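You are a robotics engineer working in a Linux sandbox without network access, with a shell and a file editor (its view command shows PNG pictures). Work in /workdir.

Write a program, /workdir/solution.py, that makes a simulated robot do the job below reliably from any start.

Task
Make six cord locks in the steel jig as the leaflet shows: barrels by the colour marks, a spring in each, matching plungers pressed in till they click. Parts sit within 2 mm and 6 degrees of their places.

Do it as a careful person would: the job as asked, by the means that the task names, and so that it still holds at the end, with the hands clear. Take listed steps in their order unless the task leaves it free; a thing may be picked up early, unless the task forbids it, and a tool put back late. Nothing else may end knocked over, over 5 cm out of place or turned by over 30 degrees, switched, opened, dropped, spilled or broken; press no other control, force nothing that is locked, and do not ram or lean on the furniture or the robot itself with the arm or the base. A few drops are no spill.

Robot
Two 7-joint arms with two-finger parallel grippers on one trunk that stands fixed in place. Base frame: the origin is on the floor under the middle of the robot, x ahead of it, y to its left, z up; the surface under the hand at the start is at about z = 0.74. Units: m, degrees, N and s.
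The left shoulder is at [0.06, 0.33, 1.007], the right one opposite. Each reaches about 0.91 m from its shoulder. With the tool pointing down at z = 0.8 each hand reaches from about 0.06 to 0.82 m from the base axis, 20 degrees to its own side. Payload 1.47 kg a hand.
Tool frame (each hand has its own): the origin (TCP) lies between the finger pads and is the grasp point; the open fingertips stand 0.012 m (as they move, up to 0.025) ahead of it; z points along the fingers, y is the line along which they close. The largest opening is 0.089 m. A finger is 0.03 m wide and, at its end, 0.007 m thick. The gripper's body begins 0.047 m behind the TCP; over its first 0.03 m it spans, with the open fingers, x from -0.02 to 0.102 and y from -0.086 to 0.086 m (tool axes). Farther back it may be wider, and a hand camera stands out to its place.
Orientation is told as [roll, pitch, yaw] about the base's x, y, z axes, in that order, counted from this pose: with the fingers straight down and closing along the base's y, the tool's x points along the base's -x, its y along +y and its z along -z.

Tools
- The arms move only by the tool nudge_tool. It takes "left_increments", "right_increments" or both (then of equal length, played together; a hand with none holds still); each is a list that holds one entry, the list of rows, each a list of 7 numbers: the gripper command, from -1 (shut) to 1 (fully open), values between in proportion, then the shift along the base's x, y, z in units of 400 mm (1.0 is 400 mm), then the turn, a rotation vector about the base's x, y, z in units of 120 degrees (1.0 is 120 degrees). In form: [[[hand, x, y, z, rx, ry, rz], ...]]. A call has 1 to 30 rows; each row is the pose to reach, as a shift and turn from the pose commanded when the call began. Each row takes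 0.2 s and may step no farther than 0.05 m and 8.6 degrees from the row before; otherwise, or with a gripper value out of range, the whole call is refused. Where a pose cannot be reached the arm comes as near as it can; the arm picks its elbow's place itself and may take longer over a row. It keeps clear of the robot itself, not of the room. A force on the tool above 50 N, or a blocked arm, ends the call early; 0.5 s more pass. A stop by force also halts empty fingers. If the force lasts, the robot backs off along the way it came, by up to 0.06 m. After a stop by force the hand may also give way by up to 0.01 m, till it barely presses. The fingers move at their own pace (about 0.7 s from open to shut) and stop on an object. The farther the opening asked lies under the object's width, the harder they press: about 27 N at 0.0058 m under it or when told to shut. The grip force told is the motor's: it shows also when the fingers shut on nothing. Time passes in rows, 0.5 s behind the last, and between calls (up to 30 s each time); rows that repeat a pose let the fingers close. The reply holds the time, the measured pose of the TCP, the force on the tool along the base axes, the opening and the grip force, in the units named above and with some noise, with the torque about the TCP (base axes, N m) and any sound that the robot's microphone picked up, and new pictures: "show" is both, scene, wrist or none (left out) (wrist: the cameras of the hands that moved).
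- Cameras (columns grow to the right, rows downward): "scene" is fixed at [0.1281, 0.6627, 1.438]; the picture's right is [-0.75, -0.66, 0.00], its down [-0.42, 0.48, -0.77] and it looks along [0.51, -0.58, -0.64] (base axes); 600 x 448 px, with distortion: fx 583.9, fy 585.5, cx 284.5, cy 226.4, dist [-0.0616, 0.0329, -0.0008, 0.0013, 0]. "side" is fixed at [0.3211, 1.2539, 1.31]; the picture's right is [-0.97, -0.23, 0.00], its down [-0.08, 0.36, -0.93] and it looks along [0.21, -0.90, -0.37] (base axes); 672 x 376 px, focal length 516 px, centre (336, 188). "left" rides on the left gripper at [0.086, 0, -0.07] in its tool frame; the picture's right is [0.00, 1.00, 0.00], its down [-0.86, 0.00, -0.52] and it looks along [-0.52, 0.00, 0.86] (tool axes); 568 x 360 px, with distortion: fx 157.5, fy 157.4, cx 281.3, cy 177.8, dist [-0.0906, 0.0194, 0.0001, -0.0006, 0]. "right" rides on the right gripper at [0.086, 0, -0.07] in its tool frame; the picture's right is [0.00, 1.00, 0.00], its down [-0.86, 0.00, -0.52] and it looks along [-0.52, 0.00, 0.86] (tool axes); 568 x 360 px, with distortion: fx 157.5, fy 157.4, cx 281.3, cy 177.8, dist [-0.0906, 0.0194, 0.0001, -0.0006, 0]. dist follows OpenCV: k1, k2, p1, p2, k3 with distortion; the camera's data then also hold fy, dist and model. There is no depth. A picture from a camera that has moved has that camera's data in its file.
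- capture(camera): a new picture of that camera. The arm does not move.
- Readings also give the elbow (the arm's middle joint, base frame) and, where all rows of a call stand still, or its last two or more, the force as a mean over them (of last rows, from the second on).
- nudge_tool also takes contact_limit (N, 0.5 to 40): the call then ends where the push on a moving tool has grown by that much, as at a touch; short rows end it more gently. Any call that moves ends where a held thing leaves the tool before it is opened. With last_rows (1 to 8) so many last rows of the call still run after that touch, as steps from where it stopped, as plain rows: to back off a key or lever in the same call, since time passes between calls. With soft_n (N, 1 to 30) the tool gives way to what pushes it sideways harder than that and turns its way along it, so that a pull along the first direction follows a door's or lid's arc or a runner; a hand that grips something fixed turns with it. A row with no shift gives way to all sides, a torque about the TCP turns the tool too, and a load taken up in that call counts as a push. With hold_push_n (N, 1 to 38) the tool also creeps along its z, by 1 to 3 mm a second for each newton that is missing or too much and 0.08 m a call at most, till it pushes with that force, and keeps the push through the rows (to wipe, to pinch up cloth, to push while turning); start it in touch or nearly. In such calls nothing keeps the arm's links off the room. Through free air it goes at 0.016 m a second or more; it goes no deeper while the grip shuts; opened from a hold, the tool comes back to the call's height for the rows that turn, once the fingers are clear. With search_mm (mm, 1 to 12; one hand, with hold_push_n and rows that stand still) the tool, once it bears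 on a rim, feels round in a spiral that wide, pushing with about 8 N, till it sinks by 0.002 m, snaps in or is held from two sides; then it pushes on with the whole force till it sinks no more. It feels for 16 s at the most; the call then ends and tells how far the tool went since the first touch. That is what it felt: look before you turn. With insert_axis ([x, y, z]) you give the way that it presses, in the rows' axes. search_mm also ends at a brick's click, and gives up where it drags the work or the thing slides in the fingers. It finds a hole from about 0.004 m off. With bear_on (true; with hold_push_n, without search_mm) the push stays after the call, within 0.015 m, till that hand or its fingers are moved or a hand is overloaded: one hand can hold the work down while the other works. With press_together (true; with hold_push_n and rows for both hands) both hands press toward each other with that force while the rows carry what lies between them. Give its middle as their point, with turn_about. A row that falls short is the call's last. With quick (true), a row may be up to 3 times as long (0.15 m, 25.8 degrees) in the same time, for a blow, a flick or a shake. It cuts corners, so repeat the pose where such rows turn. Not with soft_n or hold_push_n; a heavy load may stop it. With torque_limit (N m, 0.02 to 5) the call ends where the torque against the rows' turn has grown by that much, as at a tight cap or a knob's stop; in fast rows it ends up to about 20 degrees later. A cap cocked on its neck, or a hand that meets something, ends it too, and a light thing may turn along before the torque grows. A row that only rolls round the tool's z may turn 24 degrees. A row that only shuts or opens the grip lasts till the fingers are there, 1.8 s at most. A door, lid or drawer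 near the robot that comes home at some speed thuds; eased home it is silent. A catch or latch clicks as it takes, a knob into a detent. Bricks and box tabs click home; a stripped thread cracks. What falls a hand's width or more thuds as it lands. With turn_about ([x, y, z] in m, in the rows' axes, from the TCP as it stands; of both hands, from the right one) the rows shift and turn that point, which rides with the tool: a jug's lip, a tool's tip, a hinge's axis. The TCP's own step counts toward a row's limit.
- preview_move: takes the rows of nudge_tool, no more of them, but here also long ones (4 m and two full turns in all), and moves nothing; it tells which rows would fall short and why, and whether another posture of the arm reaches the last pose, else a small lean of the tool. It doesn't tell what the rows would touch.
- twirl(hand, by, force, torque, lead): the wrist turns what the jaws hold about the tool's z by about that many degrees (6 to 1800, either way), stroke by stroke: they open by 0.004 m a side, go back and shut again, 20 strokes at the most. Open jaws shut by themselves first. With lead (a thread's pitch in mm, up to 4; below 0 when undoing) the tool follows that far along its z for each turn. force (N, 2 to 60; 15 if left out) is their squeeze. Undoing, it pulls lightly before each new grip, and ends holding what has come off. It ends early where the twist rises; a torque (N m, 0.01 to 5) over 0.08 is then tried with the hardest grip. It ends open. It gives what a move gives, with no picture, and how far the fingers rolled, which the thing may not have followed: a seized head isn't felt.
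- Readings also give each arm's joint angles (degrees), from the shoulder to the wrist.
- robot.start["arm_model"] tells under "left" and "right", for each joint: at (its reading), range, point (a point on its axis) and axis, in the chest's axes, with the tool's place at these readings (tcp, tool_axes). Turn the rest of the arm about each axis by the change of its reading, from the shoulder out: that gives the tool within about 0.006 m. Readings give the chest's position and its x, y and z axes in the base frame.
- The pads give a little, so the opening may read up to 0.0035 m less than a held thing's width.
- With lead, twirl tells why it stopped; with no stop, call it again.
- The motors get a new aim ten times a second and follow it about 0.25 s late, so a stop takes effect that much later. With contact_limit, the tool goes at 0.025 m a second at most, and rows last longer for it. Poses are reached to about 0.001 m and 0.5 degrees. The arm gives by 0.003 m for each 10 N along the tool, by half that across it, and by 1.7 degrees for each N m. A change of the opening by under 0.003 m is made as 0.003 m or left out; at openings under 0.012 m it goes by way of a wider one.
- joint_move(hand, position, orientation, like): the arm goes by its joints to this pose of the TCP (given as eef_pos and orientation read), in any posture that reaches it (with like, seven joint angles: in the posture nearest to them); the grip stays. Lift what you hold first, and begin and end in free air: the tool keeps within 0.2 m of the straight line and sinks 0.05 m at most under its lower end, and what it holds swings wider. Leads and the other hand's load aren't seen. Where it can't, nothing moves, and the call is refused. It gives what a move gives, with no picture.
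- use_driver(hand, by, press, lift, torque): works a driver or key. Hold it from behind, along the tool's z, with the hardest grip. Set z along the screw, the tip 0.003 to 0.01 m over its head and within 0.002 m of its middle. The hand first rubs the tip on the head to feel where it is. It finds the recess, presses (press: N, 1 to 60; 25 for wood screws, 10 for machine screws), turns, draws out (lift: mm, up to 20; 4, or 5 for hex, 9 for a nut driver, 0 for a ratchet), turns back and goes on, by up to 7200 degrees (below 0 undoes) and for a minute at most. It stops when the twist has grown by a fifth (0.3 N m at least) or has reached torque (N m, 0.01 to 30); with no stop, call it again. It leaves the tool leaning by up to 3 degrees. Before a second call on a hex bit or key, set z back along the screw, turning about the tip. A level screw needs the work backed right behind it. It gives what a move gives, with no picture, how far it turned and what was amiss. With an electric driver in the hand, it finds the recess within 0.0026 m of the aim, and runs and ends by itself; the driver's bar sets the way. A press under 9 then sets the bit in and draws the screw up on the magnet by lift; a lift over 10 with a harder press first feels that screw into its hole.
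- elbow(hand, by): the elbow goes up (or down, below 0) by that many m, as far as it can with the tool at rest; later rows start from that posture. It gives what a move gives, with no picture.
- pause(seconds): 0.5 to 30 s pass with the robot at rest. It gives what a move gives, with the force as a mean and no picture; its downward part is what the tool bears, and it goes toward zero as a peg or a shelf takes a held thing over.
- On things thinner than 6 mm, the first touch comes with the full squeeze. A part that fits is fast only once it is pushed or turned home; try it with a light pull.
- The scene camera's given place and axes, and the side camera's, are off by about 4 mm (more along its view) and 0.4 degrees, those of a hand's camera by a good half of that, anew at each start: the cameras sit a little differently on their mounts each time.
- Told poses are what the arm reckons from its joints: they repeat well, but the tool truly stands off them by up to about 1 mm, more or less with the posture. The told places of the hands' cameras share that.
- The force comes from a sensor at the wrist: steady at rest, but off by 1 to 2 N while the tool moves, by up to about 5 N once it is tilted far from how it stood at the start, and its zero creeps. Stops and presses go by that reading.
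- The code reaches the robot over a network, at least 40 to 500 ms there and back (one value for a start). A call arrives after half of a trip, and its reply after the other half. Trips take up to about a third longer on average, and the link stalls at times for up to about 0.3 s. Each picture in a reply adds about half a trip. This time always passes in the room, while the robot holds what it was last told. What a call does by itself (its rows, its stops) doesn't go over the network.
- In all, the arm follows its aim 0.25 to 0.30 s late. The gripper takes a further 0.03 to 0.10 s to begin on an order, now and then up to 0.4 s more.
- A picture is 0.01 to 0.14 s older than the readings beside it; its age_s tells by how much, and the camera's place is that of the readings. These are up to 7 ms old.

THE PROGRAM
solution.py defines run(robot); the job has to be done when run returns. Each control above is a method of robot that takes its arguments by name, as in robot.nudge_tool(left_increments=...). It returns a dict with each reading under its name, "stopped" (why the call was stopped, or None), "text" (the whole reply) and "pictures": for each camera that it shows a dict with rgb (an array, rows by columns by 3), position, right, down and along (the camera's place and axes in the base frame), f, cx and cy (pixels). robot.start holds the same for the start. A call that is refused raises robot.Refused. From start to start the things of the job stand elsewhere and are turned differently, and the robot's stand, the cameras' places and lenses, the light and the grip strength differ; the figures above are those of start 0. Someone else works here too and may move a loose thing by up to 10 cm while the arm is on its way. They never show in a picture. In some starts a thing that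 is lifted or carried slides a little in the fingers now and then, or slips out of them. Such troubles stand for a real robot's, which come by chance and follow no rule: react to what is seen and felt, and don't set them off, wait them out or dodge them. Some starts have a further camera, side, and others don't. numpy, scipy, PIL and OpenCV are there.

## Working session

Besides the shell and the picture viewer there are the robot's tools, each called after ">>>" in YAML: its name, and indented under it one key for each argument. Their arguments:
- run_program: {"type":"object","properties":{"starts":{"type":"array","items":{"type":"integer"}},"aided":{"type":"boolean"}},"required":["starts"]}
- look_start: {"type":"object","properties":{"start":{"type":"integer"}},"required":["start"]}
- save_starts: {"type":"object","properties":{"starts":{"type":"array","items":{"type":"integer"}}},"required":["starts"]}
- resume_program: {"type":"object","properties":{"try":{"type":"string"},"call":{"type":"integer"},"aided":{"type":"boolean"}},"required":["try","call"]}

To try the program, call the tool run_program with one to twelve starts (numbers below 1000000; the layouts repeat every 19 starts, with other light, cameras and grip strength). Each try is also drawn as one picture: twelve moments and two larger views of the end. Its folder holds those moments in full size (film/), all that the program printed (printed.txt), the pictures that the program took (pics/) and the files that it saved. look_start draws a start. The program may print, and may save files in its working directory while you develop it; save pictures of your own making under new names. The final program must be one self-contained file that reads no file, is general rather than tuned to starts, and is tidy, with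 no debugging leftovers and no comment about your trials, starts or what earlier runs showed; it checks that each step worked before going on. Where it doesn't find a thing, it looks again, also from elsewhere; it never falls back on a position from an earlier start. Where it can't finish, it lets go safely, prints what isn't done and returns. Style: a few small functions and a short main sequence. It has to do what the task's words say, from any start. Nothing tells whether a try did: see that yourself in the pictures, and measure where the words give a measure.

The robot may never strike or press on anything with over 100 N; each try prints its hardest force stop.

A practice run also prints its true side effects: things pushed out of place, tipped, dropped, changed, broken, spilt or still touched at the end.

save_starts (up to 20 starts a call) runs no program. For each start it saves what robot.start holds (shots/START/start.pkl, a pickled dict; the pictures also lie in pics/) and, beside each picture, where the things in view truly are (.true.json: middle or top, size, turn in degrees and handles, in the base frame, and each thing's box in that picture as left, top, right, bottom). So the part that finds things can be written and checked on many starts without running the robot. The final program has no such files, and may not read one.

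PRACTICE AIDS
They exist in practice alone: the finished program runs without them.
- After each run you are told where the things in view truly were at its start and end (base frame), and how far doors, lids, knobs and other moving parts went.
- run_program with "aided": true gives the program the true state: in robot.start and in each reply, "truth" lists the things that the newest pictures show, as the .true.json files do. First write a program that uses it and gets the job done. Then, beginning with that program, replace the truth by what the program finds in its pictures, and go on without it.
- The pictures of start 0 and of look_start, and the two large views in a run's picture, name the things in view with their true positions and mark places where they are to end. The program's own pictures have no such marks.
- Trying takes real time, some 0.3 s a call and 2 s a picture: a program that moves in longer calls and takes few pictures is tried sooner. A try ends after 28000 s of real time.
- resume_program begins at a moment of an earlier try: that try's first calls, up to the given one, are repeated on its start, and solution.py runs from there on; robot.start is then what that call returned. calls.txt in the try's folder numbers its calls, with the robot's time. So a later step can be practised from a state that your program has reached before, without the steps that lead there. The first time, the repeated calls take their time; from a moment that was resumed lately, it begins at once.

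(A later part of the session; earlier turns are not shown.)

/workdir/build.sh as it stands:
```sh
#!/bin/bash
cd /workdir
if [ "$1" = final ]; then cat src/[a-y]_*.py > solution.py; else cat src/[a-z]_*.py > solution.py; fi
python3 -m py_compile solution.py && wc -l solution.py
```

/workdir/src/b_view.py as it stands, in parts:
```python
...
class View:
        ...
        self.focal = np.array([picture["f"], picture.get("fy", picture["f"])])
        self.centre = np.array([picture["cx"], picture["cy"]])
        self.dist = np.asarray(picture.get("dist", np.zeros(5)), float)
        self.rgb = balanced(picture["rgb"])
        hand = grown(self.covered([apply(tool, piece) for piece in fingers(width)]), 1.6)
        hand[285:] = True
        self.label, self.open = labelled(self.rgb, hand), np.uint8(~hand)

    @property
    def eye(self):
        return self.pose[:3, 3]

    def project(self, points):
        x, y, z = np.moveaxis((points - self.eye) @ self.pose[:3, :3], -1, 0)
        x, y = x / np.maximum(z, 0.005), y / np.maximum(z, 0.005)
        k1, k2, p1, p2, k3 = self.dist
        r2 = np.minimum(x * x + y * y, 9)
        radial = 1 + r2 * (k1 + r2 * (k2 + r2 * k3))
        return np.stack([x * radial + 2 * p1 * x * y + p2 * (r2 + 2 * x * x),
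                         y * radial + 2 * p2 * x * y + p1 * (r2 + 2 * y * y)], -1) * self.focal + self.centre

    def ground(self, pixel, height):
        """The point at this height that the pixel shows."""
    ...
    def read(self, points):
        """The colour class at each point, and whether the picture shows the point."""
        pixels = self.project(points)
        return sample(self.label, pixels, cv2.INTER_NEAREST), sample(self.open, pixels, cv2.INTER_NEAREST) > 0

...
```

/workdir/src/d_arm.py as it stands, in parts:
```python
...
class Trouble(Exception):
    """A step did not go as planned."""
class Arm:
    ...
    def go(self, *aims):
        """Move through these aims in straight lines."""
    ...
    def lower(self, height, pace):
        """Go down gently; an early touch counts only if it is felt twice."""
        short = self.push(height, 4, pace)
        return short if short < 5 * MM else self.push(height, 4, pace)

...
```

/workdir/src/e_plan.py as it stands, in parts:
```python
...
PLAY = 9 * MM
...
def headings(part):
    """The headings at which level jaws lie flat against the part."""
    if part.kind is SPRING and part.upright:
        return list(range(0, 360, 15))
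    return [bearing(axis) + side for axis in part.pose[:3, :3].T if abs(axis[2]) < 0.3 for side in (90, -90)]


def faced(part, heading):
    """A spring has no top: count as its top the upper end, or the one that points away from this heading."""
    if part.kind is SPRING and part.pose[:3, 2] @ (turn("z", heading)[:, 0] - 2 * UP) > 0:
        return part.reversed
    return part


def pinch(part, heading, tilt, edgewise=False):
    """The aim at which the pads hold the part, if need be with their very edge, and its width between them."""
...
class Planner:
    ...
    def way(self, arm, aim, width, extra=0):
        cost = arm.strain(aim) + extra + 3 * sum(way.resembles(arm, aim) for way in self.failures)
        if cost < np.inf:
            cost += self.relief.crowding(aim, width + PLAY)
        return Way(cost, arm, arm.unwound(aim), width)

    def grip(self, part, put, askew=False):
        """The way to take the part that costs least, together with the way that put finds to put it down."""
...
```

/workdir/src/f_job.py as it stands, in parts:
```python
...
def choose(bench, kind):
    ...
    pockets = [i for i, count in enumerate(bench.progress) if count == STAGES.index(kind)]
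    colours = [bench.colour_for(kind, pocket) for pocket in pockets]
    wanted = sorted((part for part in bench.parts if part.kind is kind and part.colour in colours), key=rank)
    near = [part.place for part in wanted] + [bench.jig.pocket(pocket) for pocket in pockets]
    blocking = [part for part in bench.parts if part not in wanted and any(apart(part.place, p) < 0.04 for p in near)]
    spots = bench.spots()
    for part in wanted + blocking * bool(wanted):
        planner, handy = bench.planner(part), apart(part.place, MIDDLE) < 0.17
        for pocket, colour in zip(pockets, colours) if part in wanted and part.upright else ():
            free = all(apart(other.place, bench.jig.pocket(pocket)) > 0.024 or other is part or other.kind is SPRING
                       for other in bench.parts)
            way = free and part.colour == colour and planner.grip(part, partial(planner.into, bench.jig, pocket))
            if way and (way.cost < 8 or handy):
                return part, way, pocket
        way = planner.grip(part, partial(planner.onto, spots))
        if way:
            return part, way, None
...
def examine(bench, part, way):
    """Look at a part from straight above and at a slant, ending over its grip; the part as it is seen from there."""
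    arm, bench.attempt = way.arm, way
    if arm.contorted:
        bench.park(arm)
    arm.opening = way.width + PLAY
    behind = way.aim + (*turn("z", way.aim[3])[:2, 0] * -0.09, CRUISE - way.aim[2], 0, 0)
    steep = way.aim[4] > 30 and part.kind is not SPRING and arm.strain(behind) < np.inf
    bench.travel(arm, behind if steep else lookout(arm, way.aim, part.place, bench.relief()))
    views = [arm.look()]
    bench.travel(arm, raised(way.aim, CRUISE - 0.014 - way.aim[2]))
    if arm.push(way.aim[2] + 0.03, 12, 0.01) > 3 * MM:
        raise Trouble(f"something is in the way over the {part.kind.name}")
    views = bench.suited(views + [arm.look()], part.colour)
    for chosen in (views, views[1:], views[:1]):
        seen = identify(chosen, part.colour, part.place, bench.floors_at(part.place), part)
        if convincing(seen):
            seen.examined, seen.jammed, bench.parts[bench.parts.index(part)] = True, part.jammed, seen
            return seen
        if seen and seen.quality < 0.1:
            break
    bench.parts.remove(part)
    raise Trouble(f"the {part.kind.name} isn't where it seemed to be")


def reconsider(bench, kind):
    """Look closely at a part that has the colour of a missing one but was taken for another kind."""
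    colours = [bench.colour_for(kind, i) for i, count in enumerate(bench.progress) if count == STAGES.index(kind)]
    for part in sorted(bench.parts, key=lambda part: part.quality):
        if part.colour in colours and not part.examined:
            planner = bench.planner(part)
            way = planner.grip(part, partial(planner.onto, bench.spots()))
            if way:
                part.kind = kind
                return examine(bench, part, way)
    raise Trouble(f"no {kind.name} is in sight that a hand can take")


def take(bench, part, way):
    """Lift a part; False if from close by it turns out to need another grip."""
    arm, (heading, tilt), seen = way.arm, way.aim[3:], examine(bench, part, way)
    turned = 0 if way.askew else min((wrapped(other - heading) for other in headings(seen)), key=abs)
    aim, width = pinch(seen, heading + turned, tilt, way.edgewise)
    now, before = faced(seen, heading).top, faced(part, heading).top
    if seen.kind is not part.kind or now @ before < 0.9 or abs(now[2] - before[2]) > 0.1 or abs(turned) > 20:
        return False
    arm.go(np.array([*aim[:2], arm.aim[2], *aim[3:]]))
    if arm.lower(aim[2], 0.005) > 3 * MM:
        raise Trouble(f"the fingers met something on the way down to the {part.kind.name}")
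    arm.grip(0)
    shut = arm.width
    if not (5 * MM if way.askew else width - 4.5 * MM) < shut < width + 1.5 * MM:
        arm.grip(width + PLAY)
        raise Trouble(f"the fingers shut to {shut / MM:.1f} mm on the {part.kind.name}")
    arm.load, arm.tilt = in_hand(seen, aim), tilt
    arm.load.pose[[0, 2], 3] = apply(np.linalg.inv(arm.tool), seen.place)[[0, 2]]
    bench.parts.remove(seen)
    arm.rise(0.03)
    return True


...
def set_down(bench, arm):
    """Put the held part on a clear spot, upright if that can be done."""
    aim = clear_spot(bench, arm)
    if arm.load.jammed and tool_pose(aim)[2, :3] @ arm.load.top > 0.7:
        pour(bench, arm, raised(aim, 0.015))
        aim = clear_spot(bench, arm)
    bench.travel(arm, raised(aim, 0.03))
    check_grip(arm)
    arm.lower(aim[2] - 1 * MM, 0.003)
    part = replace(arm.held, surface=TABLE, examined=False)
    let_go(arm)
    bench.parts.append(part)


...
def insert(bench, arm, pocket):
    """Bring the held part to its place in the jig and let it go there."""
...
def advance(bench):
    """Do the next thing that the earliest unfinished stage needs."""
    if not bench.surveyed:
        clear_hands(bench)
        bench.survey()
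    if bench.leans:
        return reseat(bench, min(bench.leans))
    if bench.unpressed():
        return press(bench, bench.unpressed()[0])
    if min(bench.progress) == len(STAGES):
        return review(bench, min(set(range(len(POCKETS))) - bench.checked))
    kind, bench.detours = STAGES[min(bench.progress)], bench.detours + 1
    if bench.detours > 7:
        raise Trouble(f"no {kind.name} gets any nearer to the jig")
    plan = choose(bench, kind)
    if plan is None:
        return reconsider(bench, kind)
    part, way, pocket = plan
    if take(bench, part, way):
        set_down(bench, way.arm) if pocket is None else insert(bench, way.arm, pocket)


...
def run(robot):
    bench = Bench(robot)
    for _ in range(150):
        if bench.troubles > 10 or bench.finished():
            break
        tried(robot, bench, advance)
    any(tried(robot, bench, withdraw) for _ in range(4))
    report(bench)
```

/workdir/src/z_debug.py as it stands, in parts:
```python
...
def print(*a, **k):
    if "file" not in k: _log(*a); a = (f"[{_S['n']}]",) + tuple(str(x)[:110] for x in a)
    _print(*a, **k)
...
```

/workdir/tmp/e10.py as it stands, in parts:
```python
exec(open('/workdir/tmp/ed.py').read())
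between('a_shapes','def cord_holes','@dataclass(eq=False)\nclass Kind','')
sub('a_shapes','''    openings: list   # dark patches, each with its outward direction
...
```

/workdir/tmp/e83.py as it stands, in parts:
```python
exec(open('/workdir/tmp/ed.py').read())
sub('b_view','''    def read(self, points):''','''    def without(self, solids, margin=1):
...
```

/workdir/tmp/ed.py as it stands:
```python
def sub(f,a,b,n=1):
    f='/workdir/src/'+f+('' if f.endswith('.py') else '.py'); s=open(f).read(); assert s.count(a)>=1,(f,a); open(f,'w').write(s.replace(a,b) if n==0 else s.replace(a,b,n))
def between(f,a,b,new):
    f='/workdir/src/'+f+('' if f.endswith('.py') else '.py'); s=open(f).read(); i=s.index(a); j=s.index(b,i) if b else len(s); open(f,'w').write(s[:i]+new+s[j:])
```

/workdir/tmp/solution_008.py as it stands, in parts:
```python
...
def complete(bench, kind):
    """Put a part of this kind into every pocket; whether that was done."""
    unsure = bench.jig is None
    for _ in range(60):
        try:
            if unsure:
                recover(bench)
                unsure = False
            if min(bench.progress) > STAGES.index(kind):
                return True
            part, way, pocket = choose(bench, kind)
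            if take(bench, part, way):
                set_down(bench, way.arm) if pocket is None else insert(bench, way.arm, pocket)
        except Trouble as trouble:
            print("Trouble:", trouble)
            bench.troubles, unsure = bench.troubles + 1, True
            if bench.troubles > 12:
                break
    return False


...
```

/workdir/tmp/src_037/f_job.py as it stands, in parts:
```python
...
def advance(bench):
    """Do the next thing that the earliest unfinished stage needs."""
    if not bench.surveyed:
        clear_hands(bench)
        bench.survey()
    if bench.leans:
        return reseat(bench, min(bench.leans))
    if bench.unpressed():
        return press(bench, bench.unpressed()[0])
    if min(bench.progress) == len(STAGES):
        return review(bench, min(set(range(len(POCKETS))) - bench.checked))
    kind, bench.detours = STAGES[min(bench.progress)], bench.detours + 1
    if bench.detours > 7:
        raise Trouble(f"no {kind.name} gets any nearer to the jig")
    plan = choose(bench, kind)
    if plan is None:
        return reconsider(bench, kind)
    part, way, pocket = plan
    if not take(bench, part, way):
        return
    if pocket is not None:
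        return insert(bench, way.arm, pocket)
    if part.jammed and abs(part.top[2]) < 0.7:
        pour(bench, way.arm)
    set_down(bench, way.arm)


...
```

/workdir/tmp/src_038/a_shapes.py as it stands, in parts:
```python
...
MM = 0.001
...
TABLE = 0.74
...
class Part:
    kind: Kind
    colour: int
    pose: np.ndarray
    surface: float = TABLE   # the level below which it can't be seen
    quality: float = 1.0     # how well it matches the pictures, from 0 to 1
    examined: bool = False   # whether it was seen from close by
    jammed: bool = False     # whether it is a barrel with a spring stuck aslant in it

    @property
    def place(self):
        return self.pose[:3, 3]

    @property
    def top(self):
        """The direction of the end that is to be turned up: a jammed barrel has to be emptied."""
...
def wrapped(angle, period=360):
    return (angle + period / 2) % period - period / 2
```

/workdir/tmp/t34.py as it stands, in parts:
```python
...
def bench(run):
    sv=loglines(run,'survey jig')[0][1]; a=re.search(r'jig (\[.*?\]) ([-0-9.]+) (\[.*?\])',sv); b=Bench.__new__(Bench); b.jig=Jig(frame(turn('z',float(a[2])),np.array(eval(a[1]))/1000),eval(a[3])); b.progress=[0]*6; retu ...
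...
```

```bash
cd /workdir; cat > tmp/e84.py <<'E'
exec(open('/workdir/tmp/ed.py').read())
sub('a_shapes','''    examined: bool = False   # whether it was seen from close by
''','''    looks: int = 0           # how often it was seen from close by
''')
sub('a_shapes','''    @property
    def reversed(self):''','''    @property
    def puzzling(self):
        """Whether close looks at it have disagreed, as they do when it leans on something."""
        return self.looks > 1

    @property
    def reversed(self):''')
sub('f_job','seen.examined, seen.jammed, bench.parts[bench.parts.index(part)] = True, part.jammed, seen','seen.looks, seen.jammed, bench.parts[bench.parts.index(part)] = part.looks + 1, part.jammed, seen')
sub('f_job','and not part.examined:','and not part.looks:')
sub('f_job','surface=TABLE, examined=False','surface=TABLE, looks=0')
sub('f_job','if part in wanted and part.upright else ():','if part in wanted and part.upright and not part.puzzling else ():')
between('f_job','def take(bench','    arm.load, arm.tilt = in_hand','''def take(bench, part, way):
    """Lift a part; False if from close by it turns out to need another grip. A puzzling one is taken as planned."""
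    arm, (heading, tilt), seen = way.arm, way.aim[3:], examine(bench, part, way)
    turned = 0 if way.askew else min((wrapped(other - heading) for other in headings(seen)), key=abs)
    now, before = faced(seen, heading).top, faced(part, heading).top
    if seen.kind is not part.kind or now @ before < 0.9 or abs(now[2] - before[2]) > 0.1 or abs(turned) > 20:
        if not part.puzzling:
            return False
        seen.kind, seen.pose, turned = part.kind, part.pose, 0
    aim, width = pinch(seen, heading + turned, tilt, way.edgewise)
    arm.go(np.array([*aim[:2], arm.aim[2], *aim[3:]]))
    if arm.lower(aim[2], 0.005) > 3 * MM:
        raise Trouble(f"the fingers met something on the way down to the {part.kind.name}")
    arm.grip(0)
    shut = arm.width
    if not (5 * MM if way.askew or part.puzzling else width - 4.5 * MM) < shut < width + 1.5 * MM:
        arm.grip(width + PLAY)
        raise Trouble(f"the fingers shut to {shut / MM:.1f} mm on the {part.kind.name}")
''')
sub('f_job','''    if take(bench, part, way):
        set_down(bench, way.arm) if pocket is None else insert(bench, way.arm, pocket)
''','''    if not take(bench, part, way):
        return None
    return set_down(bench, way.arm) if pocket is None else insert(bench, way.arm, pocket)
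''')
sub('f_job','bench.troubles > 10','bench.troubles > 12')
E
python3 tmp/e84.py; ./build.sh; cat > tmp/verdict.py <<'E'
import sys,glob,re,os
for d in sorted(glob.glob(f'/workdir/runs/{sys.argv[1]}*')):
    P=open(d+'/printed.txt').read()
    tr=[re.sub(r'.*Trouble: ','',l)[:34].replace('the move was stopped: stopped in r','STOP').strip() for l in P.split('\n') if 'Trouble' in l]
    print(os.path.basename(d),re.findall(r'(\d) of 6',P),len(tr),tr[:8])
E
```

```text
1493 solution.py
```

>>> run_program:
  starts: [69,70,71,72,73,74,75,59,60,61,63,68]
  aided: true

```text
start 69: the program ran to its end; ended at 1166 s after 655 calls; force stops 0; side effects: none; picture: runs/040_start69/film.png
truly, at the start (base frame, m): steel lock jig middle [0.568, 0.248, 0.75], turned 67.0 degrees; red flat barrel middle [0.465, 0.433, 0.755], turned 174.0 degrees; large lock spring middle [0.407, 0.096, 0.749], turned -143.0 degrees; blue flat barrel middle [0.656, 0.419, 0.755], turned 84.0 degrees; large lock spring middle [0.461, 0.075, 0.749], turned -90.0 degrees; yellow flat barrel middle [0.397, 0.455, 0.755], turned 16.0 degrees; large lock spring middle [0.518, -0.039, 0.756], turned 10.0 degrees; blue flat barrel middle [0.713, 0.371, 0.755], turned 170.0 degrees; large lock spring middle [0.518, -0.07, 0.756], turned 60.0 degrees; yellow flat barrel middle [0.699, 0.537, 0.755], turned 153.0 degrees; large lock spring middle [0.518, -0.101, 0.756], turned 110.0 degrees; red flat barrel middle [0.712, 0.441, 0.755], turned -11.0 degrees; large lock spring middle [0.474, -0.102, 0.745], turned 105.0 degrees; red flat plunger middle [0.757, -0.067, 0.748], turned 13.0 degrees; blue flat plunger middle [0.572, 0.003, 0.761], turned -90.0 degrees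; yellow flat plunger middle [0.715, -0.045, 0.748], turned -83.0 degrees
truly, at the end (base frame, m): steel lock jig middle [0.568, 0.248, 0.75], turned 67.0 degrees; red flat barrel middle [0.521, 0.149, 0.765], turned -113.0 degrees; large lock spring middle [0.538, 0.189, 0.761], turned -126.0 degrees; blue flat barrel middle [0.571, 0.271, 0.765], turned 67.0 degrees; large lock spring middle [0.521, 0.149, 0.761], turned -68.0 degrees; yellow flat barrel middle [0.554, 0.23, 0.765], turned 67.0 degrees; blue flat barrel middle [0.538, 0.19, 0.765], turned 67.0 degrees; yellow flat barrel middle [0.588, 0.312, 0.765], turned -113.0 degrees; red flat barrel middle [0.605, 0.352, 0.765], turned -113.0 degrees; red flat plunger middle [0.605, 0.352, 0.785], turned 67.0 degrees; blue flat plunger middle [0.538, 0.19, 0.785], turned -113.0 degrees; yellow flat plunger middle [0.588, 0.312, 0.785], turned 68.0 degrees; blue flat plunger middle [0.571, 0.271, 0.785], turned -113.0 degrees; yellow flat plunger middle [0.554, 0.23, 0.785], turned 67.0 degrees; red flat plunger middle [0.521, 0.149, 0.785], turned -113.0 degrees; orange back stop middle [0.495, -0.445, 0.746], turned -10.0 degrees
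[95] Trouble: the move was stopped: stopped in row 7 (left hand): the held thing left the tool; the commanded pose is now th
[202] Trouble: the move was stopped: stopped in row 3 (left hand): the held thing left the tool; the commanded pose is now th
[655] 6 of 6 cord locks are made.
[655] calls 655 real s 1281 moves 967 pics 119

start 70: the program ran to its end; ended at 987 s after 550 calls; force stops 0; side effects: none; picture: runs/040_start70/film.png
truly, at the start (base frame, m): steel lock jig middle [0.621, 0.223, 0.75], turned -25.0 degrees; red flat barrel middle [0.591, 0.41, 0.755], turned -48.0 degrees; large lock spring middle [0.512, 0.1, 0.749], turned 86.0 degrees; blue flat barrel middle [0.532, 0.613, 0.755], turned -79.0 degrees; large lock spring middle [0.48, 0.102, 0.749], turned 37.0 degrees; yellow flat barrel middle [0.558, 0.489, 0.755], turned -22.0 degrees; large lock spring middle [0.498, 0.03, 0.749], turned 166.0 degrees; blue flat barrel middle [0.732, 0.452, 0.755], turned -165.0 degrees; large lock spring middle [0.533, -0.083, 0.749], turned 93.0 degrees; yellow flat barrel middle [0.747, 0.527, 0.755], turned -35.0 degrees; large lock spring middle [0.603, -0.123, 0.749], turned -31.0 degrees; red flat barrel middle [0.637, 0.491, 0.755], turned 147.0 degrees; large lock spring middle [0.524, -0.169, 0.749], turned -174.0 degrees; red flat plunger middle [0.718, -0.005, 0.761], turned -90.0 degrees; blue flat plunger middle [0.643, 0.113, 0.748], turned -126.0 degrees; yellow flat plunger middle [0.822, -0.058, 0.748], turned 98.0 degrees
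truly, at the end (base frame, m): steel lock jig middle [0.621, 0.223, 0.75], turned -25.0 degrees; red flat barrel middle [0.525, 0.276, 0.765], turned -25.0 degrees; blue flat barrel middle [0.644, 0.219, 0.765], turned 155.0 degrees; yellow flat barrel middle [0.604, 0.237, 0.765], turned -25.0 degrees; blue flat barrel middle [0.564, 0.257, 0.765], turned 155.0 degrees; yellow flat barrel middle [0.683, 0.2, 0.765], turned -25.0 degrees; large lock spring middle [0.723, 0.181, 0.761], turned -6.0 degrees; red flat barrel middle [0.723, 0.182, 0.765], turned 155.0 degrees; large lock spring middle [0.684, 0.2, 0.761], turned -71.0 degrees; red flat plunger middle [0.723, 0.182, 0.785], turned -26.0 degrees; blue flat plunger middle [0.644, 0.219, 0.785], turned 155.0 degrees; yellow flat plunger middle [0.683, 0.2, 0.785], turned 154.0 degrees; blue flat plunger middle [0.564, 0.257, 0.785], turned -26.0 degrees; yellow flat plunger middle [0.604, 0.237, 0.785], turned -25.0 degrees; red flat plunger middle [0.525, 0.276, 0.785], turned -25.0 degrees; orange back stop middle [0.595, -0.395, 0.746], turned -10.0 degrees
[146] Trouble: the fingers shut to 0.0 mm on the spring
[550] 6 of 6 cord locks are made.
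[550] calls 550 real s 1050 moves 767 pics 111

start 71: the program ran to its end; ended at 1165 s after 699 calls; force stops 0; side effects: none; picture: runs/040_start71/film.png
truly, at the start (base frame, m): steel lock jig middle [0.587, 0.178, 0.75], turned 112.0 degrees; red flat barrel middle [0.364, 0.349, 0.755], turned -80.0 degrees; blue flat barrel middle [0.525, 0.518, 0.755], turned 177.0 degrees; large lock spring middle [0.343, -0.013, 0.749], turned 102.0 degrees; yellow flat barrel middle [0.51, 0.466, 0.755], turned 170.0 degrees; large lock spring middle [0.518, -0.089, 0.756], turned 10.0 degrees; blue flat barrel middle [0.651, 0.372, 0.755], turned 149.0 degrees; large lock spring middle [0.404, -0.099, 0.749], turned -26.0 degrees; yellow flat barrel middle [0.583, 0.48, 0.755], turned 115.0 degrees; large lock spring middle [0.47, -0.149, 0.749], turned -60.0 degrees; red flat barrel middle [0.57, 0.412, 0.755], turned -118.0 degrees; large lock spring middle [0.393, -0.241, 0.749], turned -126.0 degrees; red flat plunger middle [0.723, -0.18, 0.748], turned 180.0 degrees; blue flat plunger middle [0.572, -0.047, 0.761], turned -90.0 degrees; yellow flat plunger middle [0.602, -0.229, 0.748], turned -177.0 degrees; blue flat plunger middle [0.687, -0.246, 0.748], turned -150.0 degrees
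truly, at the end (base frame, m): steel lock jig middle [0.587, 0.178, 0.75], turned 112.0 degrees; red flat barrel middle [0.541, 0.278, 0.765], turned -68.0 degrees; blue flat barrel middle [0.573, 0.196, 0.765], turned 112.0 degrees; large lock spring middle [0.557, 0.237, 0.761], turned -144.0 degrees; yellow flat barrel middle [0.59, 0.155, 0.765], turned 112.0 degrees; blue flat barrel middle [0.606, 0.115, 0.765], turned 113.0 degrees; large lock spring middle [0.591, 0.155, 0.761], turned 35.0 degrees; yellow flat barrel middle [0.557, 0.237, 0.765], turned 112.0 degrees; large lock spring middle [0.541, 0.277, 0.761], turned 19.0 degrees; red flat barrel middle [0.623, 0.074, 0.765], turned 112.0 degrees; large lock spring middle [0.573, 0.196, 0.761], turned -57.0 degrees; red flat plunger middle [0.541, 0.278, 0.785], turned -68.0 degrees; blue flat plunger middle [0.606, 0.115, 0.785], turned -64.0 degrees; yellow flat plunger middle [0.557, 0.237, 0.785], turned -68.0 degrees; blue flat plunger middle [0.573, 0.196, 0.785], turned -68.0 degrees; yellow flat plunger middle [0.59, 0.155, 0.785], turned -68.0 degrees
[175] Trouble: the spring has jammed in pocket 2
[699] 6 of 6 cord locks are made.
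[699] calls 699 real s 1284 moves 952 pics 120

start 72: the program ran to its end; ended at 1277 s after 646 calls; force stops 0; side effects: none; picture: runs/040_start72/film.png
truly, at the start (base frame, m): steel lock jig middle [0.481, 0.124, 0.75], turned 154.0 degrees; red flat barrel middle [0.44, 0.399, 0.755], turned -140.0 degrees; large lock spring middle [0.396, 0.001, 0.749], turned -14.0 degrees; blue flat barrel middle [0.508, 0.503, 0.755], turned 51.0 degrees; large lock spring middle [0.446, 0.001, 0.749], turned 70.0 degrees; yellow flat barrel middle [0.334, 0.339, 0.755], turned -8.0 degrees; large lock spring middle [0.379, -0.034, 0.749], turned 154.0 degrees; blue flat barrel middle [0.494, 0.338, 0.755], turned -128.0 degrees; large lock spring middle [0.518, -0.12, 0.756], turned 60.0 degrees; yellow flat barrel middle [0.745, 0.442, 0.755], turned -137.0 degrees; large lock spring middle [0.34, -0.104, 0.749], turned -72.0 degrees; red flat barrel middle [0.614, 0.335, 0.755], turned -67.0 degrees; large lock spring middle [0.518, -0.182, 0.756], turned 160.0 degrees; red flat plunger middle [0.656, -0.127, 0.748], turned 174.0 degrees; blue flat plunger middle [0.535, 0.016, 0.748], turned 143.0 degrees; yellow flat plunger middle [0.618, -0.163, 0.761], turned -90.0 degrees
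truly, at the end (base frame, m): steel lock jig middle [0.481, 0.124, 0.75], turned 154.0 degrees; red flat barrel middle [0.38, 0.167, 0.765], turned 154.0 degrees; large lock spring middle [0.537, 0.089, 0.761], turned -71.0 degrees; blue flat barrel middle [0.459, 0.128, 0.765], turned -26.0 degrees; large lock spring middle [0.578, 0.07, 0.761], turned 80.0 degrees; yellow flat barrel middle [0.498, 0.109, 0.765], turned -26.0 degrees; blue flat barrel middle [0.537, 0.089, 0.765], turned 154.0 degrees; yellow flat barrel middle [0.42, 0.148, 0.765], turned 154.0 degrees; large lock spring middle [0.419, 0.148, 0.761], turned -36.0 degrees; red flat barrel middle [0.578, 0.07, 0.765], turned -26.0 degrees; red flat plunger middle [0.38, 0.167, 0.785], turned 154.0 degrees; blue flat plunger middle [0.459, 0.128, 0.785], turned 154.0 degrees; yellow flat plunger middle [0.42, 0.148, 0.785], turned -26.0 degrees; blue flat plunger middle [0.537, 0.089, 0.785], turned 154.0 degrees; yellow flat plunger middle [0.498, 0.109, 0.785], turned -26.0 degrees; red flat plunger middle [0.578, 0.07, 0.785], turned 155.0 degrees
[88] Trouble: the barrel isn't where it seemed to be
[285] Trouble: the move was stopped: stopped in row 11 (right hand): the held thing left the tool; the commanded pose is now 
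[350] Trouble: the plunger stops 5.0 mm short of its seat
[646] 6 of 6 cord locks are made.
[646] calls 646 real s 1325 moves 966 pics 149

start 73: the program ran to its end; ended at 1173 s after 695 calls; force stops 0; side effects: none; picture: runs/040_start73/film.png
truly, at the start (base frame, m): steel lock jig middle [0.629, 0.088, 0.75], turned 120.0 degrees; red flat barrel middle [0.455, 0.181, 0.755], turned 39.0 degrees; large lock spring middle [0.6, -0.089, 0.749], turned 169.0 degrees; blue flat barrel middle [0.597, 0.34, 0.755], turned -155.0 degrees; large lock spring middle [0.415, 0.049, 0.749], turned -64.0 degrees; yellow flat barrel middle [0.504, 0.25, 0.755], turned -97.0 degrees; large lock spring middle [0.545, -0.224, 0.749], turned 138.0 degrees; blue flat barrel middle [0.778, 0.331, 0.755], turned 169.0 degrees; large lock spring middle [0.419, -0.193, 0.749], turned 18.0 degrees; yellow flat barrel middle [0.612, 0.255, 0.755], turned 180.0 degrees; large lock spring middle [0.565, -0.322, 0.749], turned -52.0 degrees; red flat barrel middle [0.56, 0.281, 0.755], turned 103.0 degrees; large lock spring middle [0.648, -0.303, 0.749], turned 38.0 degrees; red flat plunger middle [0.748, -0.176, 0.761], turned -91.0 degrees; blue flat plunger middle [0.703, -0.118, 0.761], turned -91.0 degrees; yellow flat plunger middle [0.747, -0.234, 0.761], turned -91.0 degrees
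truly, at the end (base frame, m): steel lock jig middle [0.629, 0.088, 0.75], turned 120.0 degrees; red flat barrel middle [0.679, -0.01, 0.765], turned -60.0 degrees; blue flat barrel middle [0.657, 0.028, 0.765], turned 120.0 degrees; large lock spring middle [0.656, 0.028, 0.761], turned 16.0 degrees; yellow flat barrel middle [0.591, 0.143, 0.765], turned -60.0 degrees; blue flat barrel middle [0.613, 0.104, 0.765], turned 120.0 degrees; large lock spring middle [0.569, 0.181, 0.761], turned 130.0 degrees; yellow flat barrel middle [0.635, 0.066, 0.765], turned 120.0 degrees; red flat barrel middle [0.569, 0.181, 0.765], turned 120.0 degrees; red flat plunger middle [0.569, 0.181, 0.785], turned -60.0 degrees; blue flat plunger middle [0.657, 0.028, 0.785], turned -59.0 degrees; yellow flat plunger middle [0.591, 0.143, 0.785], turned -60.0 degrees; blue flat plunger middle [0.613, 0.104, 0.785], turned -60.0 degrees; yellow flat plunger middle [0.635, 0.066, 0.785], turned -60.0 degrees; red flat plunger middle [0.679, -0.01, 0.785], turned -61.0 degrees; purple pack middle [0.613, 0.52, 0.75], turned 1.0 degrees
[214] Trouble: the spring has jammed in pocket 4
[272] Trouble: the hand fell short of its aim
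[285] Trouble: the hand fell short of its aim
[298] Trouble: the hand fell short of its aim
[695] 6 of 6 cord locks are made.
[695] calls 695 real s 1297 moves 933 pics 114

start 74: the program ran to its end; ended at 1027 s after 560 calls; force stops 0; side effects: none; picture: runs/040_start74/film.png
truly, at the start (base frame, m): steel lock jig middle [0.624, 0.048, 0.75], turned 34.0 degrees; red flat barrel middle [0.527, 0.21, 0.755], turned 93.0 degrees; large lock spring middle [0.453, -0.019, 0.749], turned -149.0 degrees; blue flat barrel middle [0.685, 0.408, 0.755], turned -80.0 degrees; large lock spring middle [0.605, -0.077, 0.749], turned 156.0 degrees; yellow flat barrel middle [0.622, 0.413, 0.755], turned 47.0 degrees; large lock spring middle [0.568, -0.189, 0.756], turned 10.0 degrees; blue flat barrel middle [0.741, 0.229, 0.755], turned 120.0 degrees; large lock spring middle [0.45, -0.082, 0.749], turned 165.0 degrees; yellow flat barrel middle [0.684, 0.234, 0.755], turned 93.0 degrees; large lock spring middle [0.568, -0.251, 0.756], turned 110.0 degrees; red flat barrel middle [0.572, 0.363, 0.755], turned 20.0 degrees; large lock spring middle [0.541, -0.319, 0.745], turned 174.0 degrees; red flat plunger middle [0.707, -0.23, 0.748], turned 9.0 degrees; blue flat plunger middle [0.622, -0.147, 0.761], turned -90.0 degrees; yellow flat plunger middle [0.662, -0.351, 0.748], turned -147.0 degrees
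truly, at the end (base frame, m): steel lock jig middle [0.624, 0.048, 0.75], turned 34.0 degrees; red flat barrel middle [0.529, -0.007, 0.765], turned 33.0 degrees; blue flat barrel middle [0.639, 0.066, 0.765], turned -147.0 degrees; yellow flat barrel middle [0.676, 0.09, 0.765], turned 34.0 degrees; blue flat barrel middle [0.566, 0.017, 0.765], turned -147.0 degrees; large lock spring middle [0.603, 0.041, 0.761], turned 156.0 degrees; yellow flat barrel middle [0.602, 0.041, 0.765], turned 33.0 degrees; red flat barrel middle [0.713, 0.114, 0.765], turned 33.0 degrees; large lock spring middle [0.675, 0.09, 0.761], turned 75.0 degrees; red flat plunger middle [0.713, 0.114, 0.785], turned 34.0 degrees; blue flat plunger middle [0.566, 0.017, 0.785], turned -147.0 degrees; yellow flat plunger middle [0.676, 0.09, 0.785], turned 34.0 degrees; blue flat plunger middle [0.639, 0.066, 0.785], turned -147.0 degrees; yellow flat plunger middle [0.602, 0.041, 0.785], turned -147.0 degrees; red flat plunger middle [0.529, -0.007, 0.785], turned -146.0 degrees; purple pack middle [0.563, 0.52, 0.75], turned 1.0 degrees
[71] Trouble: the barrel isn't where it seemed to be
[560] 6 of 6 cord locks are made.
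[560] calls 560 real s 1105 moves 820 pics 111

start 75: the program ran to its end; ended at 928 s after 509 calls; force stops 0; side effects: none; picture: runs/040_start75/film.png
truly, at the start (base frame, m): steel lock jig middle [0.602, 0.312, 0.75], turned 163.0 degrees; red flat barrel middle [0.583, 0.442, 0.755], turned 14.0 degrees; large lock spring middle [0.554, 0.152, 0.756], turned -91.0 degrees; blue flat barrel middle [0.722, 0.482, 0.755], turned -117.0 degrees; large lock spring middle [0.554, 0.121, 0.756], turned -41.0 degrees; yellow flat barrel middle [0.545, 0.528, 0.755], turned -81.0 degrees; large lock spring middle [0.553, 0.09, 0.756], turned 9.0 degrees; blue flat barrel middle [0.676, 0.472, 0.755], turned -159.0 degrees; large lock spring middle [0.552, 0.059, 0.756], turned 59.0 degrees; yellow flat barrel middle [0.628, 0.632, 0.755], turned -30.0 degrees; large lock spring middle [0.552, 0.028, 0.756], turned 109.0 degrees; red flat barrel middle [0.503, 0.466, 0.755], turned 63.0 degrees; large lock spring middle [0.409, -0.045, 0.749], turned -10.0 degrees; red flat plunger middle [0.834, 0.043, 0.748], turned -63.0 degrees; blue flat plunger middle [0.608, 0.131, 0.761], turned -91.0 degrees; yellow flat plunger middle [0.804, -0.082, 0.748], turned -121.0 degrees
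truly, at the end (base frame, m): steel lock jig middle [0.602, 0.312, 0.75], turned 163.0 degrees; red flat barrel middle [0.706, 0.274, 0.765], turned -17.0 degrees; blue flat barrel middle [0.58, 0.312, 0.765], turned 163.0 degrees; large lock spring middle [0.664, 0.287, 0.761], turned 56.0 degrees; yellow flat barrel middle [0.622, 0.3, 0.765], turned 163.0 degrees; blue flat barrel middle [0.664, 0.287, 0.765], turned 163.0 degrees; large lock spring middle [0.58, 0.312, 0.761], turned 149.0 degrees; yellow flat barrel middle [0.538, 0.325, 0.765], turned -17.0 degrees; large lock spring middle [0.495, 0.338, 0.761], turned -157.0 degrees; red flat barrel middle [0.495, 0.338, 0.765], turned -16.0 degrees; large lock spring middle [0.537, 0.325, 0.761], turned 119.0 degrees; red flat plunger middle [0.495, 0.338, 0.785], turned -16.0 degrees; blue flat plunger middle [0.664, 0.287, 0.785], turned -17.0 degrees; yellow flat plunger middle [0.538, 0.325, 0.785], turned -17.0 degrees; blue flat plunger middle [0.58, 0.312, 0.785], turned -18.0 degrees; yellow flat plunger middle [0.622, 0.3, 0.785], turned -17.0 degrees
[509] 6 of 6 cord locks are made.
[509] calls 509 real s 972 moves 722 pics 96

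start 59: the program ran to its end; ended at 941 s after 487 calls; force stops 0; side effects: none; picture: runs/040_start59/film.png
truly, at the start (base frame, m): steel lock jig middle [0.606, 0.165, 0.75], turned 151.0 degrees; red flat barrel middle [0.623, 0.347, 0.755], turned -141.0 degrees; large lock spring middle [0.686, -0.03, 0.749], turned -179.0 degrees; blue flat barrel middle [0.567, 0.376, 0.755], turned -91.0 degrees; large lock spring middle [0.473, 0.008, 0.749], turned -175.0 degrees; yellow flat barrel middle [0.503, 0.399, 0.755], turned 119.0 degrees; large lock spring middle [0.463, -0.127, 0.749], turned 93.0 degrees; blue flat barrel middle [0.683, 0.305, 0.755], turned -24.0 degrees; large lock spring middle [0.37, -0.079, 0.749], turned -72.0 degrees; yellow flat barrel middle [0.708, 0.465, 0.755], turned 129.0 degrees; large lock spring middle [0.401, -0.14, 0.749], turned -7.0 degrees; red flat barrel middle [0.572, 0.318, 0.755], turned -97.0 degrees; large lock spring middle [0.385, -0.252, 0.749], turned 36.0 degrees; red flat plunger middle [0.668, -0.155, 0.761], turned -90.0 degrees; blue flat plunger middle [0.622, -0.097, 0.761], turned -90.0 degrees; yellow flat plunger middle [0.727, -0.311, 0.748], turned 180.0 degrees
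truly, at the end (base frame, m): steel lock jig middle [0.606, 0.165, 0.75], turned 151.0 degrees; red flat barrel middle [0.506, 0.212, 0.765], turned 151.0 degrees; large lock spring middle [0.66, 0.129, 0.761], turned 177.0 degrees; blue flat barrel middle [0.583, 0.17, 0.765], turned -29.0 degrees; large lock spring middle [0.7, 0.108, 0.761], turned -74.0 degrees; yellow flat barrel middle [0.622, 0.149, 0.765], turned 151.0 degrees; large lock spring middle [0.623, 0.149, 0.761], turned -163.0 degrees; blue flat barrel middle [0.66, 0.128, 0.765], turned -29.0 degrees; large lock spring middle [0.583, 0.171, 0.761], turned 46.0 degrees; yellow flat barrel middle [0.545, 0.191, 0.765], turned 152.0 degrees; large lock spring middle [0.545, 0.191, 0.761], turned 101.0 degrees; red flat barrel middle [0.699, 0.107, 0.765], turned -29.0 degrees; large lock spring middle [0.506, 0.212, 0.761], turned 73.0 degrees; red flat plunger middle [0.506, 0.212, 0.785], turned -29.0 degrees; blue flat plunger middle [0.66, 0.128, 0.785], turned -29.0 degrees; yellow flat plunger middle [0.545, 0.191, 0.785], turned -29.0 degrees
[74] Trouble: the barrel isn't where it seemed to be
[487] 6 of 6 cord locks are made.
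[487] calls 487 real s 995 moves 727 pics 113

start 60: the program ran to its end; ended at 680 s after 431 calls; force stops 0; side effects: none; picture: runs/040_start60/film.png
truly, at the start (base frame, m): steel lock jig middle [0.561, 0.261, 0.75], turned -5.0 degrees; red flat barrel middle [0.562, 0.386, 0.755], turned -84.0 degrees; large lock spring middle [0.601, 0.148, 0.749], turned -58.0 degrees; blue flat barrel middle [0.613, 0.537, 0.755], turned 25.0 degrees; large lock spring middle [0.489, 0.071, 0.749], turned 70.0 degrees; yellow flat barrel middle [0.498, 0.38, 0.755], turned 67.0 degrees; large lock spring middle [0.348, -0.021, 0.749], turned -156.0 degrees; blue flat barrel middle [0.624, 0.346, 0.755], turned -23.0 degrees; large lock spring middle [0.391, 0.04, 0.749], turned 41.0 degrees; yellow flat barrel middle [0.623, 0.39, 0.755], turned -129.0 degrees; large lock spring middle [0.553, -0.197, 0.756], turned 111.0 degrees; red flat barrel middle [0.578, 0.334, 0.755], turned 10.0 degrees; large lock spring middle [0.357, -0.144, 0.749], turned -34.0 degrees; red flat plunger middle [0.652, -0.149, 0.761], turned -89.0 degrees; blue flat plunger middle [0.606, -0.092, 0.761], turned -89.0 degrees; yellow flat plunger middle [0.653, -0.207, 0.761], turned -89.0 degrees
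truly, at the end (base frame, m): steel lock jig middle [0.561, 0.261, 0.75], turned -5.0 degrees; red flat barrel middle [0.671, 0.258, 0.765], turned 175.0 degrees; blue flat barrel middle [0.584, 0.265, 0.765], turned -5.0 degrees; large lock spring middle [0.495, 0.272, 0.761], turned 14.0 degrees; yellow flat barrel middle [0.54, 0.269, 0.765], turned -5.0 degrees; large lock spring middle [0.584, 0.265, 0.761], turned 171.0 degrees; blue flat barrel middle [0.496, 0.273, 0.765], turned -5.0 degrees; large lock spring middle [0.541, 0.269, 0.761], turned -23.0 degrees; yellow flat barrel middle [0.628, 0.261, 0.765], turned 175.0 degrees; large lock spring middle [0.671, 0.258, 0.761], turned 80.0 degrees; red flat barrel middle [0.452, 0.276, 0.765], turned -5.0 degrees; large lock spring middle [0.628, 0.261, 0.761], turned -67.0 degrees; red flat plunger middle [0.452, 0.276, 0.785], turned -5.0 degrees; blue flat plunger middle [0.496, 0.273, 0.785], turned -5.0 degrees; yellow flat plunger middle [0.628, 0.261, 0.785], turned -5.0 degrees; blue flat plunger middle [0.584, 0.265, 0.785], turned -4.0 degrees
[431] 6 of 6 cord locks are made.
[431] calls 431 real s 789 moves 568 pics 77

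start 61: the program ran to its end; ended at 1255 s after 750 calls; force stops 0; side effects: none; picture: runs/040_start61/film.png
truly, at the start (base frame, m): steel lock jig middle [0.641, 0.059, 0.75], turned -19.0 degrees; red flat barrel middle [0.441, 0.272, 0.755], turned 161.0 degrees; large lock spring middle [0.428, -0.013, 0.749], turned 12.0 degrees; blue flat barrel middle [0.682, 0.463, 0.755], turned -102.0 degrees; large lock spring middle [0.506, -0.094, 0.749], turned 143.0 degrees; yellow flat barrel middle [0.682, 0.397, 0.755], turned 143.0 degrees; large lock spring middle [0.517, -0.13, 0.749], turned -56.0 degrees; blue flat barrel middle [0.608, 0.22, 0.755], turned 122.0 degrees; large lock spring middle [0.618, -0.17, 0.756], turned 60.0 degrees; yellow flat barrel middle [0.735, 0.437, 0.755], turned 22.0 degrees; large lock spring middle [0.658, -0.287, 0.749], turned 163.0 degrees; red flat barrel middle [0.742, 0.334, 0.755], turned -164.0 degrees; large lock spring middle [0.519, -0.241, 0.749], turned -100.0 degrees; red flat plunger middle [0.787, -0.169, 0.748], turned 89.0 degrees; blue flat plunger middle [0.672, -0.097, 0.761], turned -90.0 degrees; yellow flat plunger middle [0.875, -0.277, 0.748], turned -129.0 degrees
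truly, at the end (base frame, m): steel lock jig middle [0.641, 0.059, 0.75], turned -19.0 degrees; red flat barrel middle [0.539, 0.1, 0.765], turned 161.0 degrees; large lock spring middle [0.622, 0.071, 0.761], turned -62.0 degrees; blue flat barrel middle [0.664, 0.057, 0.765], turned 161.0 degrees; large lock spring middle [0.539, 0.1, 0.761], turned 161.0 degrees; yellow flat barrel middle [0.622, 0.072, 0.765], turned 161.0 degrees; blue flat barrel middle [0.581, 0.086, 0.765], turned 161.0 degrees; yellow flat barrel middle [0.705, 0.043, 0.765], turned -19.0 degrees; red flat barrel middle [0.747, 0.029, 0.765], turned 161.0 degrees; red flat plunger middle [0.747, 0.029, 0.785], turned -18.0 degrees; blue flat plunger middle [0.581, 0.086, 0.785], turned -17.0 degrees; yellow flat plunger middle [0.705, 0.043, 0.785], turned -19.0 degrees; blue flat plunger middle [0.664, 0.057, 0.785], turned -19.0 degrees; yellow flat plunger middle [0.622, 0.072, 0.785], turned 161.0 degrees; red flat plunger middle [0.539, 0.1, 0.785], turned -19.0 degrees; orange back stop middle [0.595, -0.545, 0.746], turned -10.0 degrees
[112] Trouble: the move was stopped: stopped in row 4 (left hand): the held thing left the tool; the commanded pose is now th
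[186] Trouble: row 1 steps farther than a row can; nothing moved
[357] Trouble: the move was stopped: stopped in row 6 (right hand): the held thing left the tool; the commanded pose is now t
[513] Trouble: the hand fell short of its aim
[750] 6 of 6 cord locks are made.
[750] calls 750 real s 1386 moves 997 pics 128

start 63: the program ran to its end; ended at 807 s after 479 calls; force stops 0; side effects: none; picture: runs/040_start63/film.png
truly, at the start (base frame, m): steel lock jig middle [0.605, 0.12, 0.75], turned -90.0 degrees; red flat barrel middle [0.533, 0.154, 0.755], turned 174.0 degrees; large lock spring middle [0.481, 0.002, 0.749], turned -121.0 degrees; blue flat barrel middle [0.6, 0.368, 0.755], turned -69.0 degrees; large lock spring middle [0.443, 0.009, 0.749], turned -4.0 degrees; yellow flat barrel middle [0.386, 0.338, 0.755], turned 137.0 degrees; large lock spring middle [0.568, -0.139, 0.756], turned 10.0 degrees; blue flat barrel middle [0.762, 0.335, 0.755], turned -38.0 degrees; large lock spring middle [0.407, -0.114, 0.749], turned 81.0 degrees; yellow flat barrel middle [0.653, 0.423, 0.755], turned -140.0 degrees; large lock spring middle [0.578, -0.28, 0.749], turned -104.0 degrees; red flat barrel middle [0.537, 0.333, 0.755], turned -171.0 degrees; large lock spring middle [0.501, -0.306, 0.749], turned 40.0 degrees; red flat plunger middle [0.668, -0.155, 0.761], turned -90.0 degrees; blue flat plunger middle [0.622, -0.097, 0.761], turned -90.0 degrees; yellow flat plunger middle [0.788, -0.295, 0.748], turned -121.0 degrees
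truly, at the end (base frame, m): steel lock jig middle [0.605, 0.12, 0.75], turned -90.0 degrees; red flat barrel middle [0.611, 0.23, 0.765], turned -90.0 degrees; large lock spring middle [0.611, 0.01, 0.761], turned -74.0 degrees; blue flat barrel middle [0.611, 0.186, 0.765], turned -90.0 degrees; large lock spring middle [0.612, 0.229, 0.761], turned 45.0 degrees; yellow flat barrel middle [0.611, 0.054, 0.765], turned 90.0 degrees; blue flat barrel middle [0.611, 0.098, 0.765], turned -90.0 degrees; yellow flat barrel middle [0.611, 0.142, 0.765], turned 90.0 degrees; red flat barrel middle [0.611, 0.01, 0.765], turned 90.0 degrees; red flat plunger middle [0.611, 0.23, 0.785], turned -90.0 degrees; blue flat plunger middle [0.611, 0.186, 0.785], turned -90.0 degrees; yellow flat plunger middle [0.611, 0.054, 0.785], turned -89.0 degrees; blue flat plunger middle [0.611, 0.098, 0.785], turned -90.0 degrees; yellow flat plunger middle [0.611, 0.142, 0.785], turned -90.0 degrees; red flat plunger middle [0.611, 0.01, 0.785], turned -90.0 degrees; orange back stop middle [0.545, -0.545, 0.746], turned -10.0 degrees
[479] 6 of 6 cord locks are made.
[479] calls 479 real s 897 moves 649 pics 87

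start 68: the program ran to its end; ended at 1525 s after 890 calls; force stops 0; side effects: none; picture: runs/040_start68/film.png
truly, at the start (base frame, m): steel lock jig middle [0.551, 0.088, 0.75], turned 173.0 degrees; red flat barrel middle [0.53, 0.271, 0.755], turned 109.0 degrees; large lock spring middle [0.467, -0.006, 0.749], turned -111.0 degrees; blue flat barrel middle [0.487, 0.326, 0.755], turned 168.0 degrees; large lock spring middle [0.353, 0.022, 0.749], turned 69.0 degrees; yellow flat barrel middle [0.556, 0.442, 0.755], turned -101.0 degrees; large lock spring middle [0.565, -0.144, 0.756], turned 25.0 degrees; blue flat barrel middle [0.699, 0.302, 0.755], turned 23.0 degrees; large lock spring middle [0.395, -0.071, 0.749], turned 28.0 degrees; yellow flat barrel middle [0.674, 0.43, 0.755], turned 118.0 degrees; large lock spring middle [0.401, -0.128, 0.749], turned 155.0 degrees; red flat barrel middle [0.447, 0.269, 0.755], turned 45.0 degrees; large lock spring middle [0.484, -0.242, 0.749], turned 176.0 degrees; red flat plunger middle [0.666, -0.134, 0.761], turned -75.0 degrees; blue flat plunger middle [0.606, -0.089, 0.761], turned -75.0 degrees; yellow flat plunger middle [0.681, -0.19, 0.761], turned -75.0 degrees
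truly, at the end (base frame, m): steel lock jig middle [0.551, 0.088, 0.75], turned 173.0 degrees; red flat barrel middle [0.66, 0.068, 0.765], turned 173.0 degrees; large lock spring middle [0.659, 0.068, 0.761], turned 163.0 degrees; blue flat barrel middle [0.616, 0.074, 0.765], turned 173.0 degrees; large lock spring middle [0.616, 0.074, 0.761], turned 1.0 degrees; yellow flat barrel middle [0.573, 0.08, 0.765], turned 173.0 degrees; large lock spring middle [0.529, 0.085, 0.761], turned 97.0 degrees; blue flat barrel middle [0.529, 0.085, 0.765], turned -7.0 degrees; large lock spring middle [0.573, 0.08, 0.761], turned 68.0 degrees; yellow flat barrel middle [0.485, 0.09, 0.765], turned 173.0 degrees; large lock spring middle [0.442, 0.095, 0.761], turned -21.0 degrees; red flat barrel middle [0.442, 0.096, 0.765], turned -7.0 degrees; large lock spring middle [0.486, 0.091, 0.761], turned -178.0 degrees; red flat plunger middle [0.66, 0.068, 0.785], turned 172.0 degrees; blue flat plunger middle [0.616, 0.074, 0.785], turned -8.0 degrees; yellow flat plunger middle [0.485, 0.09, 0.785], turned -8.0 degrees
[35] Trouble: the barrel isn't where it seemed to be
[269] Trouble: the spring has jammed in pocket 5
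[416] Trouble: the spring has jammed in pocket 5
[519] Trouble: the fingers met something on the way down to the barrel
[561] Trouble: the fingers met something on the way down to the barrel
[890] 6 of 6 cord locks are made.
[890] calls 890 real s 1687 moves 1198 pics 164
```

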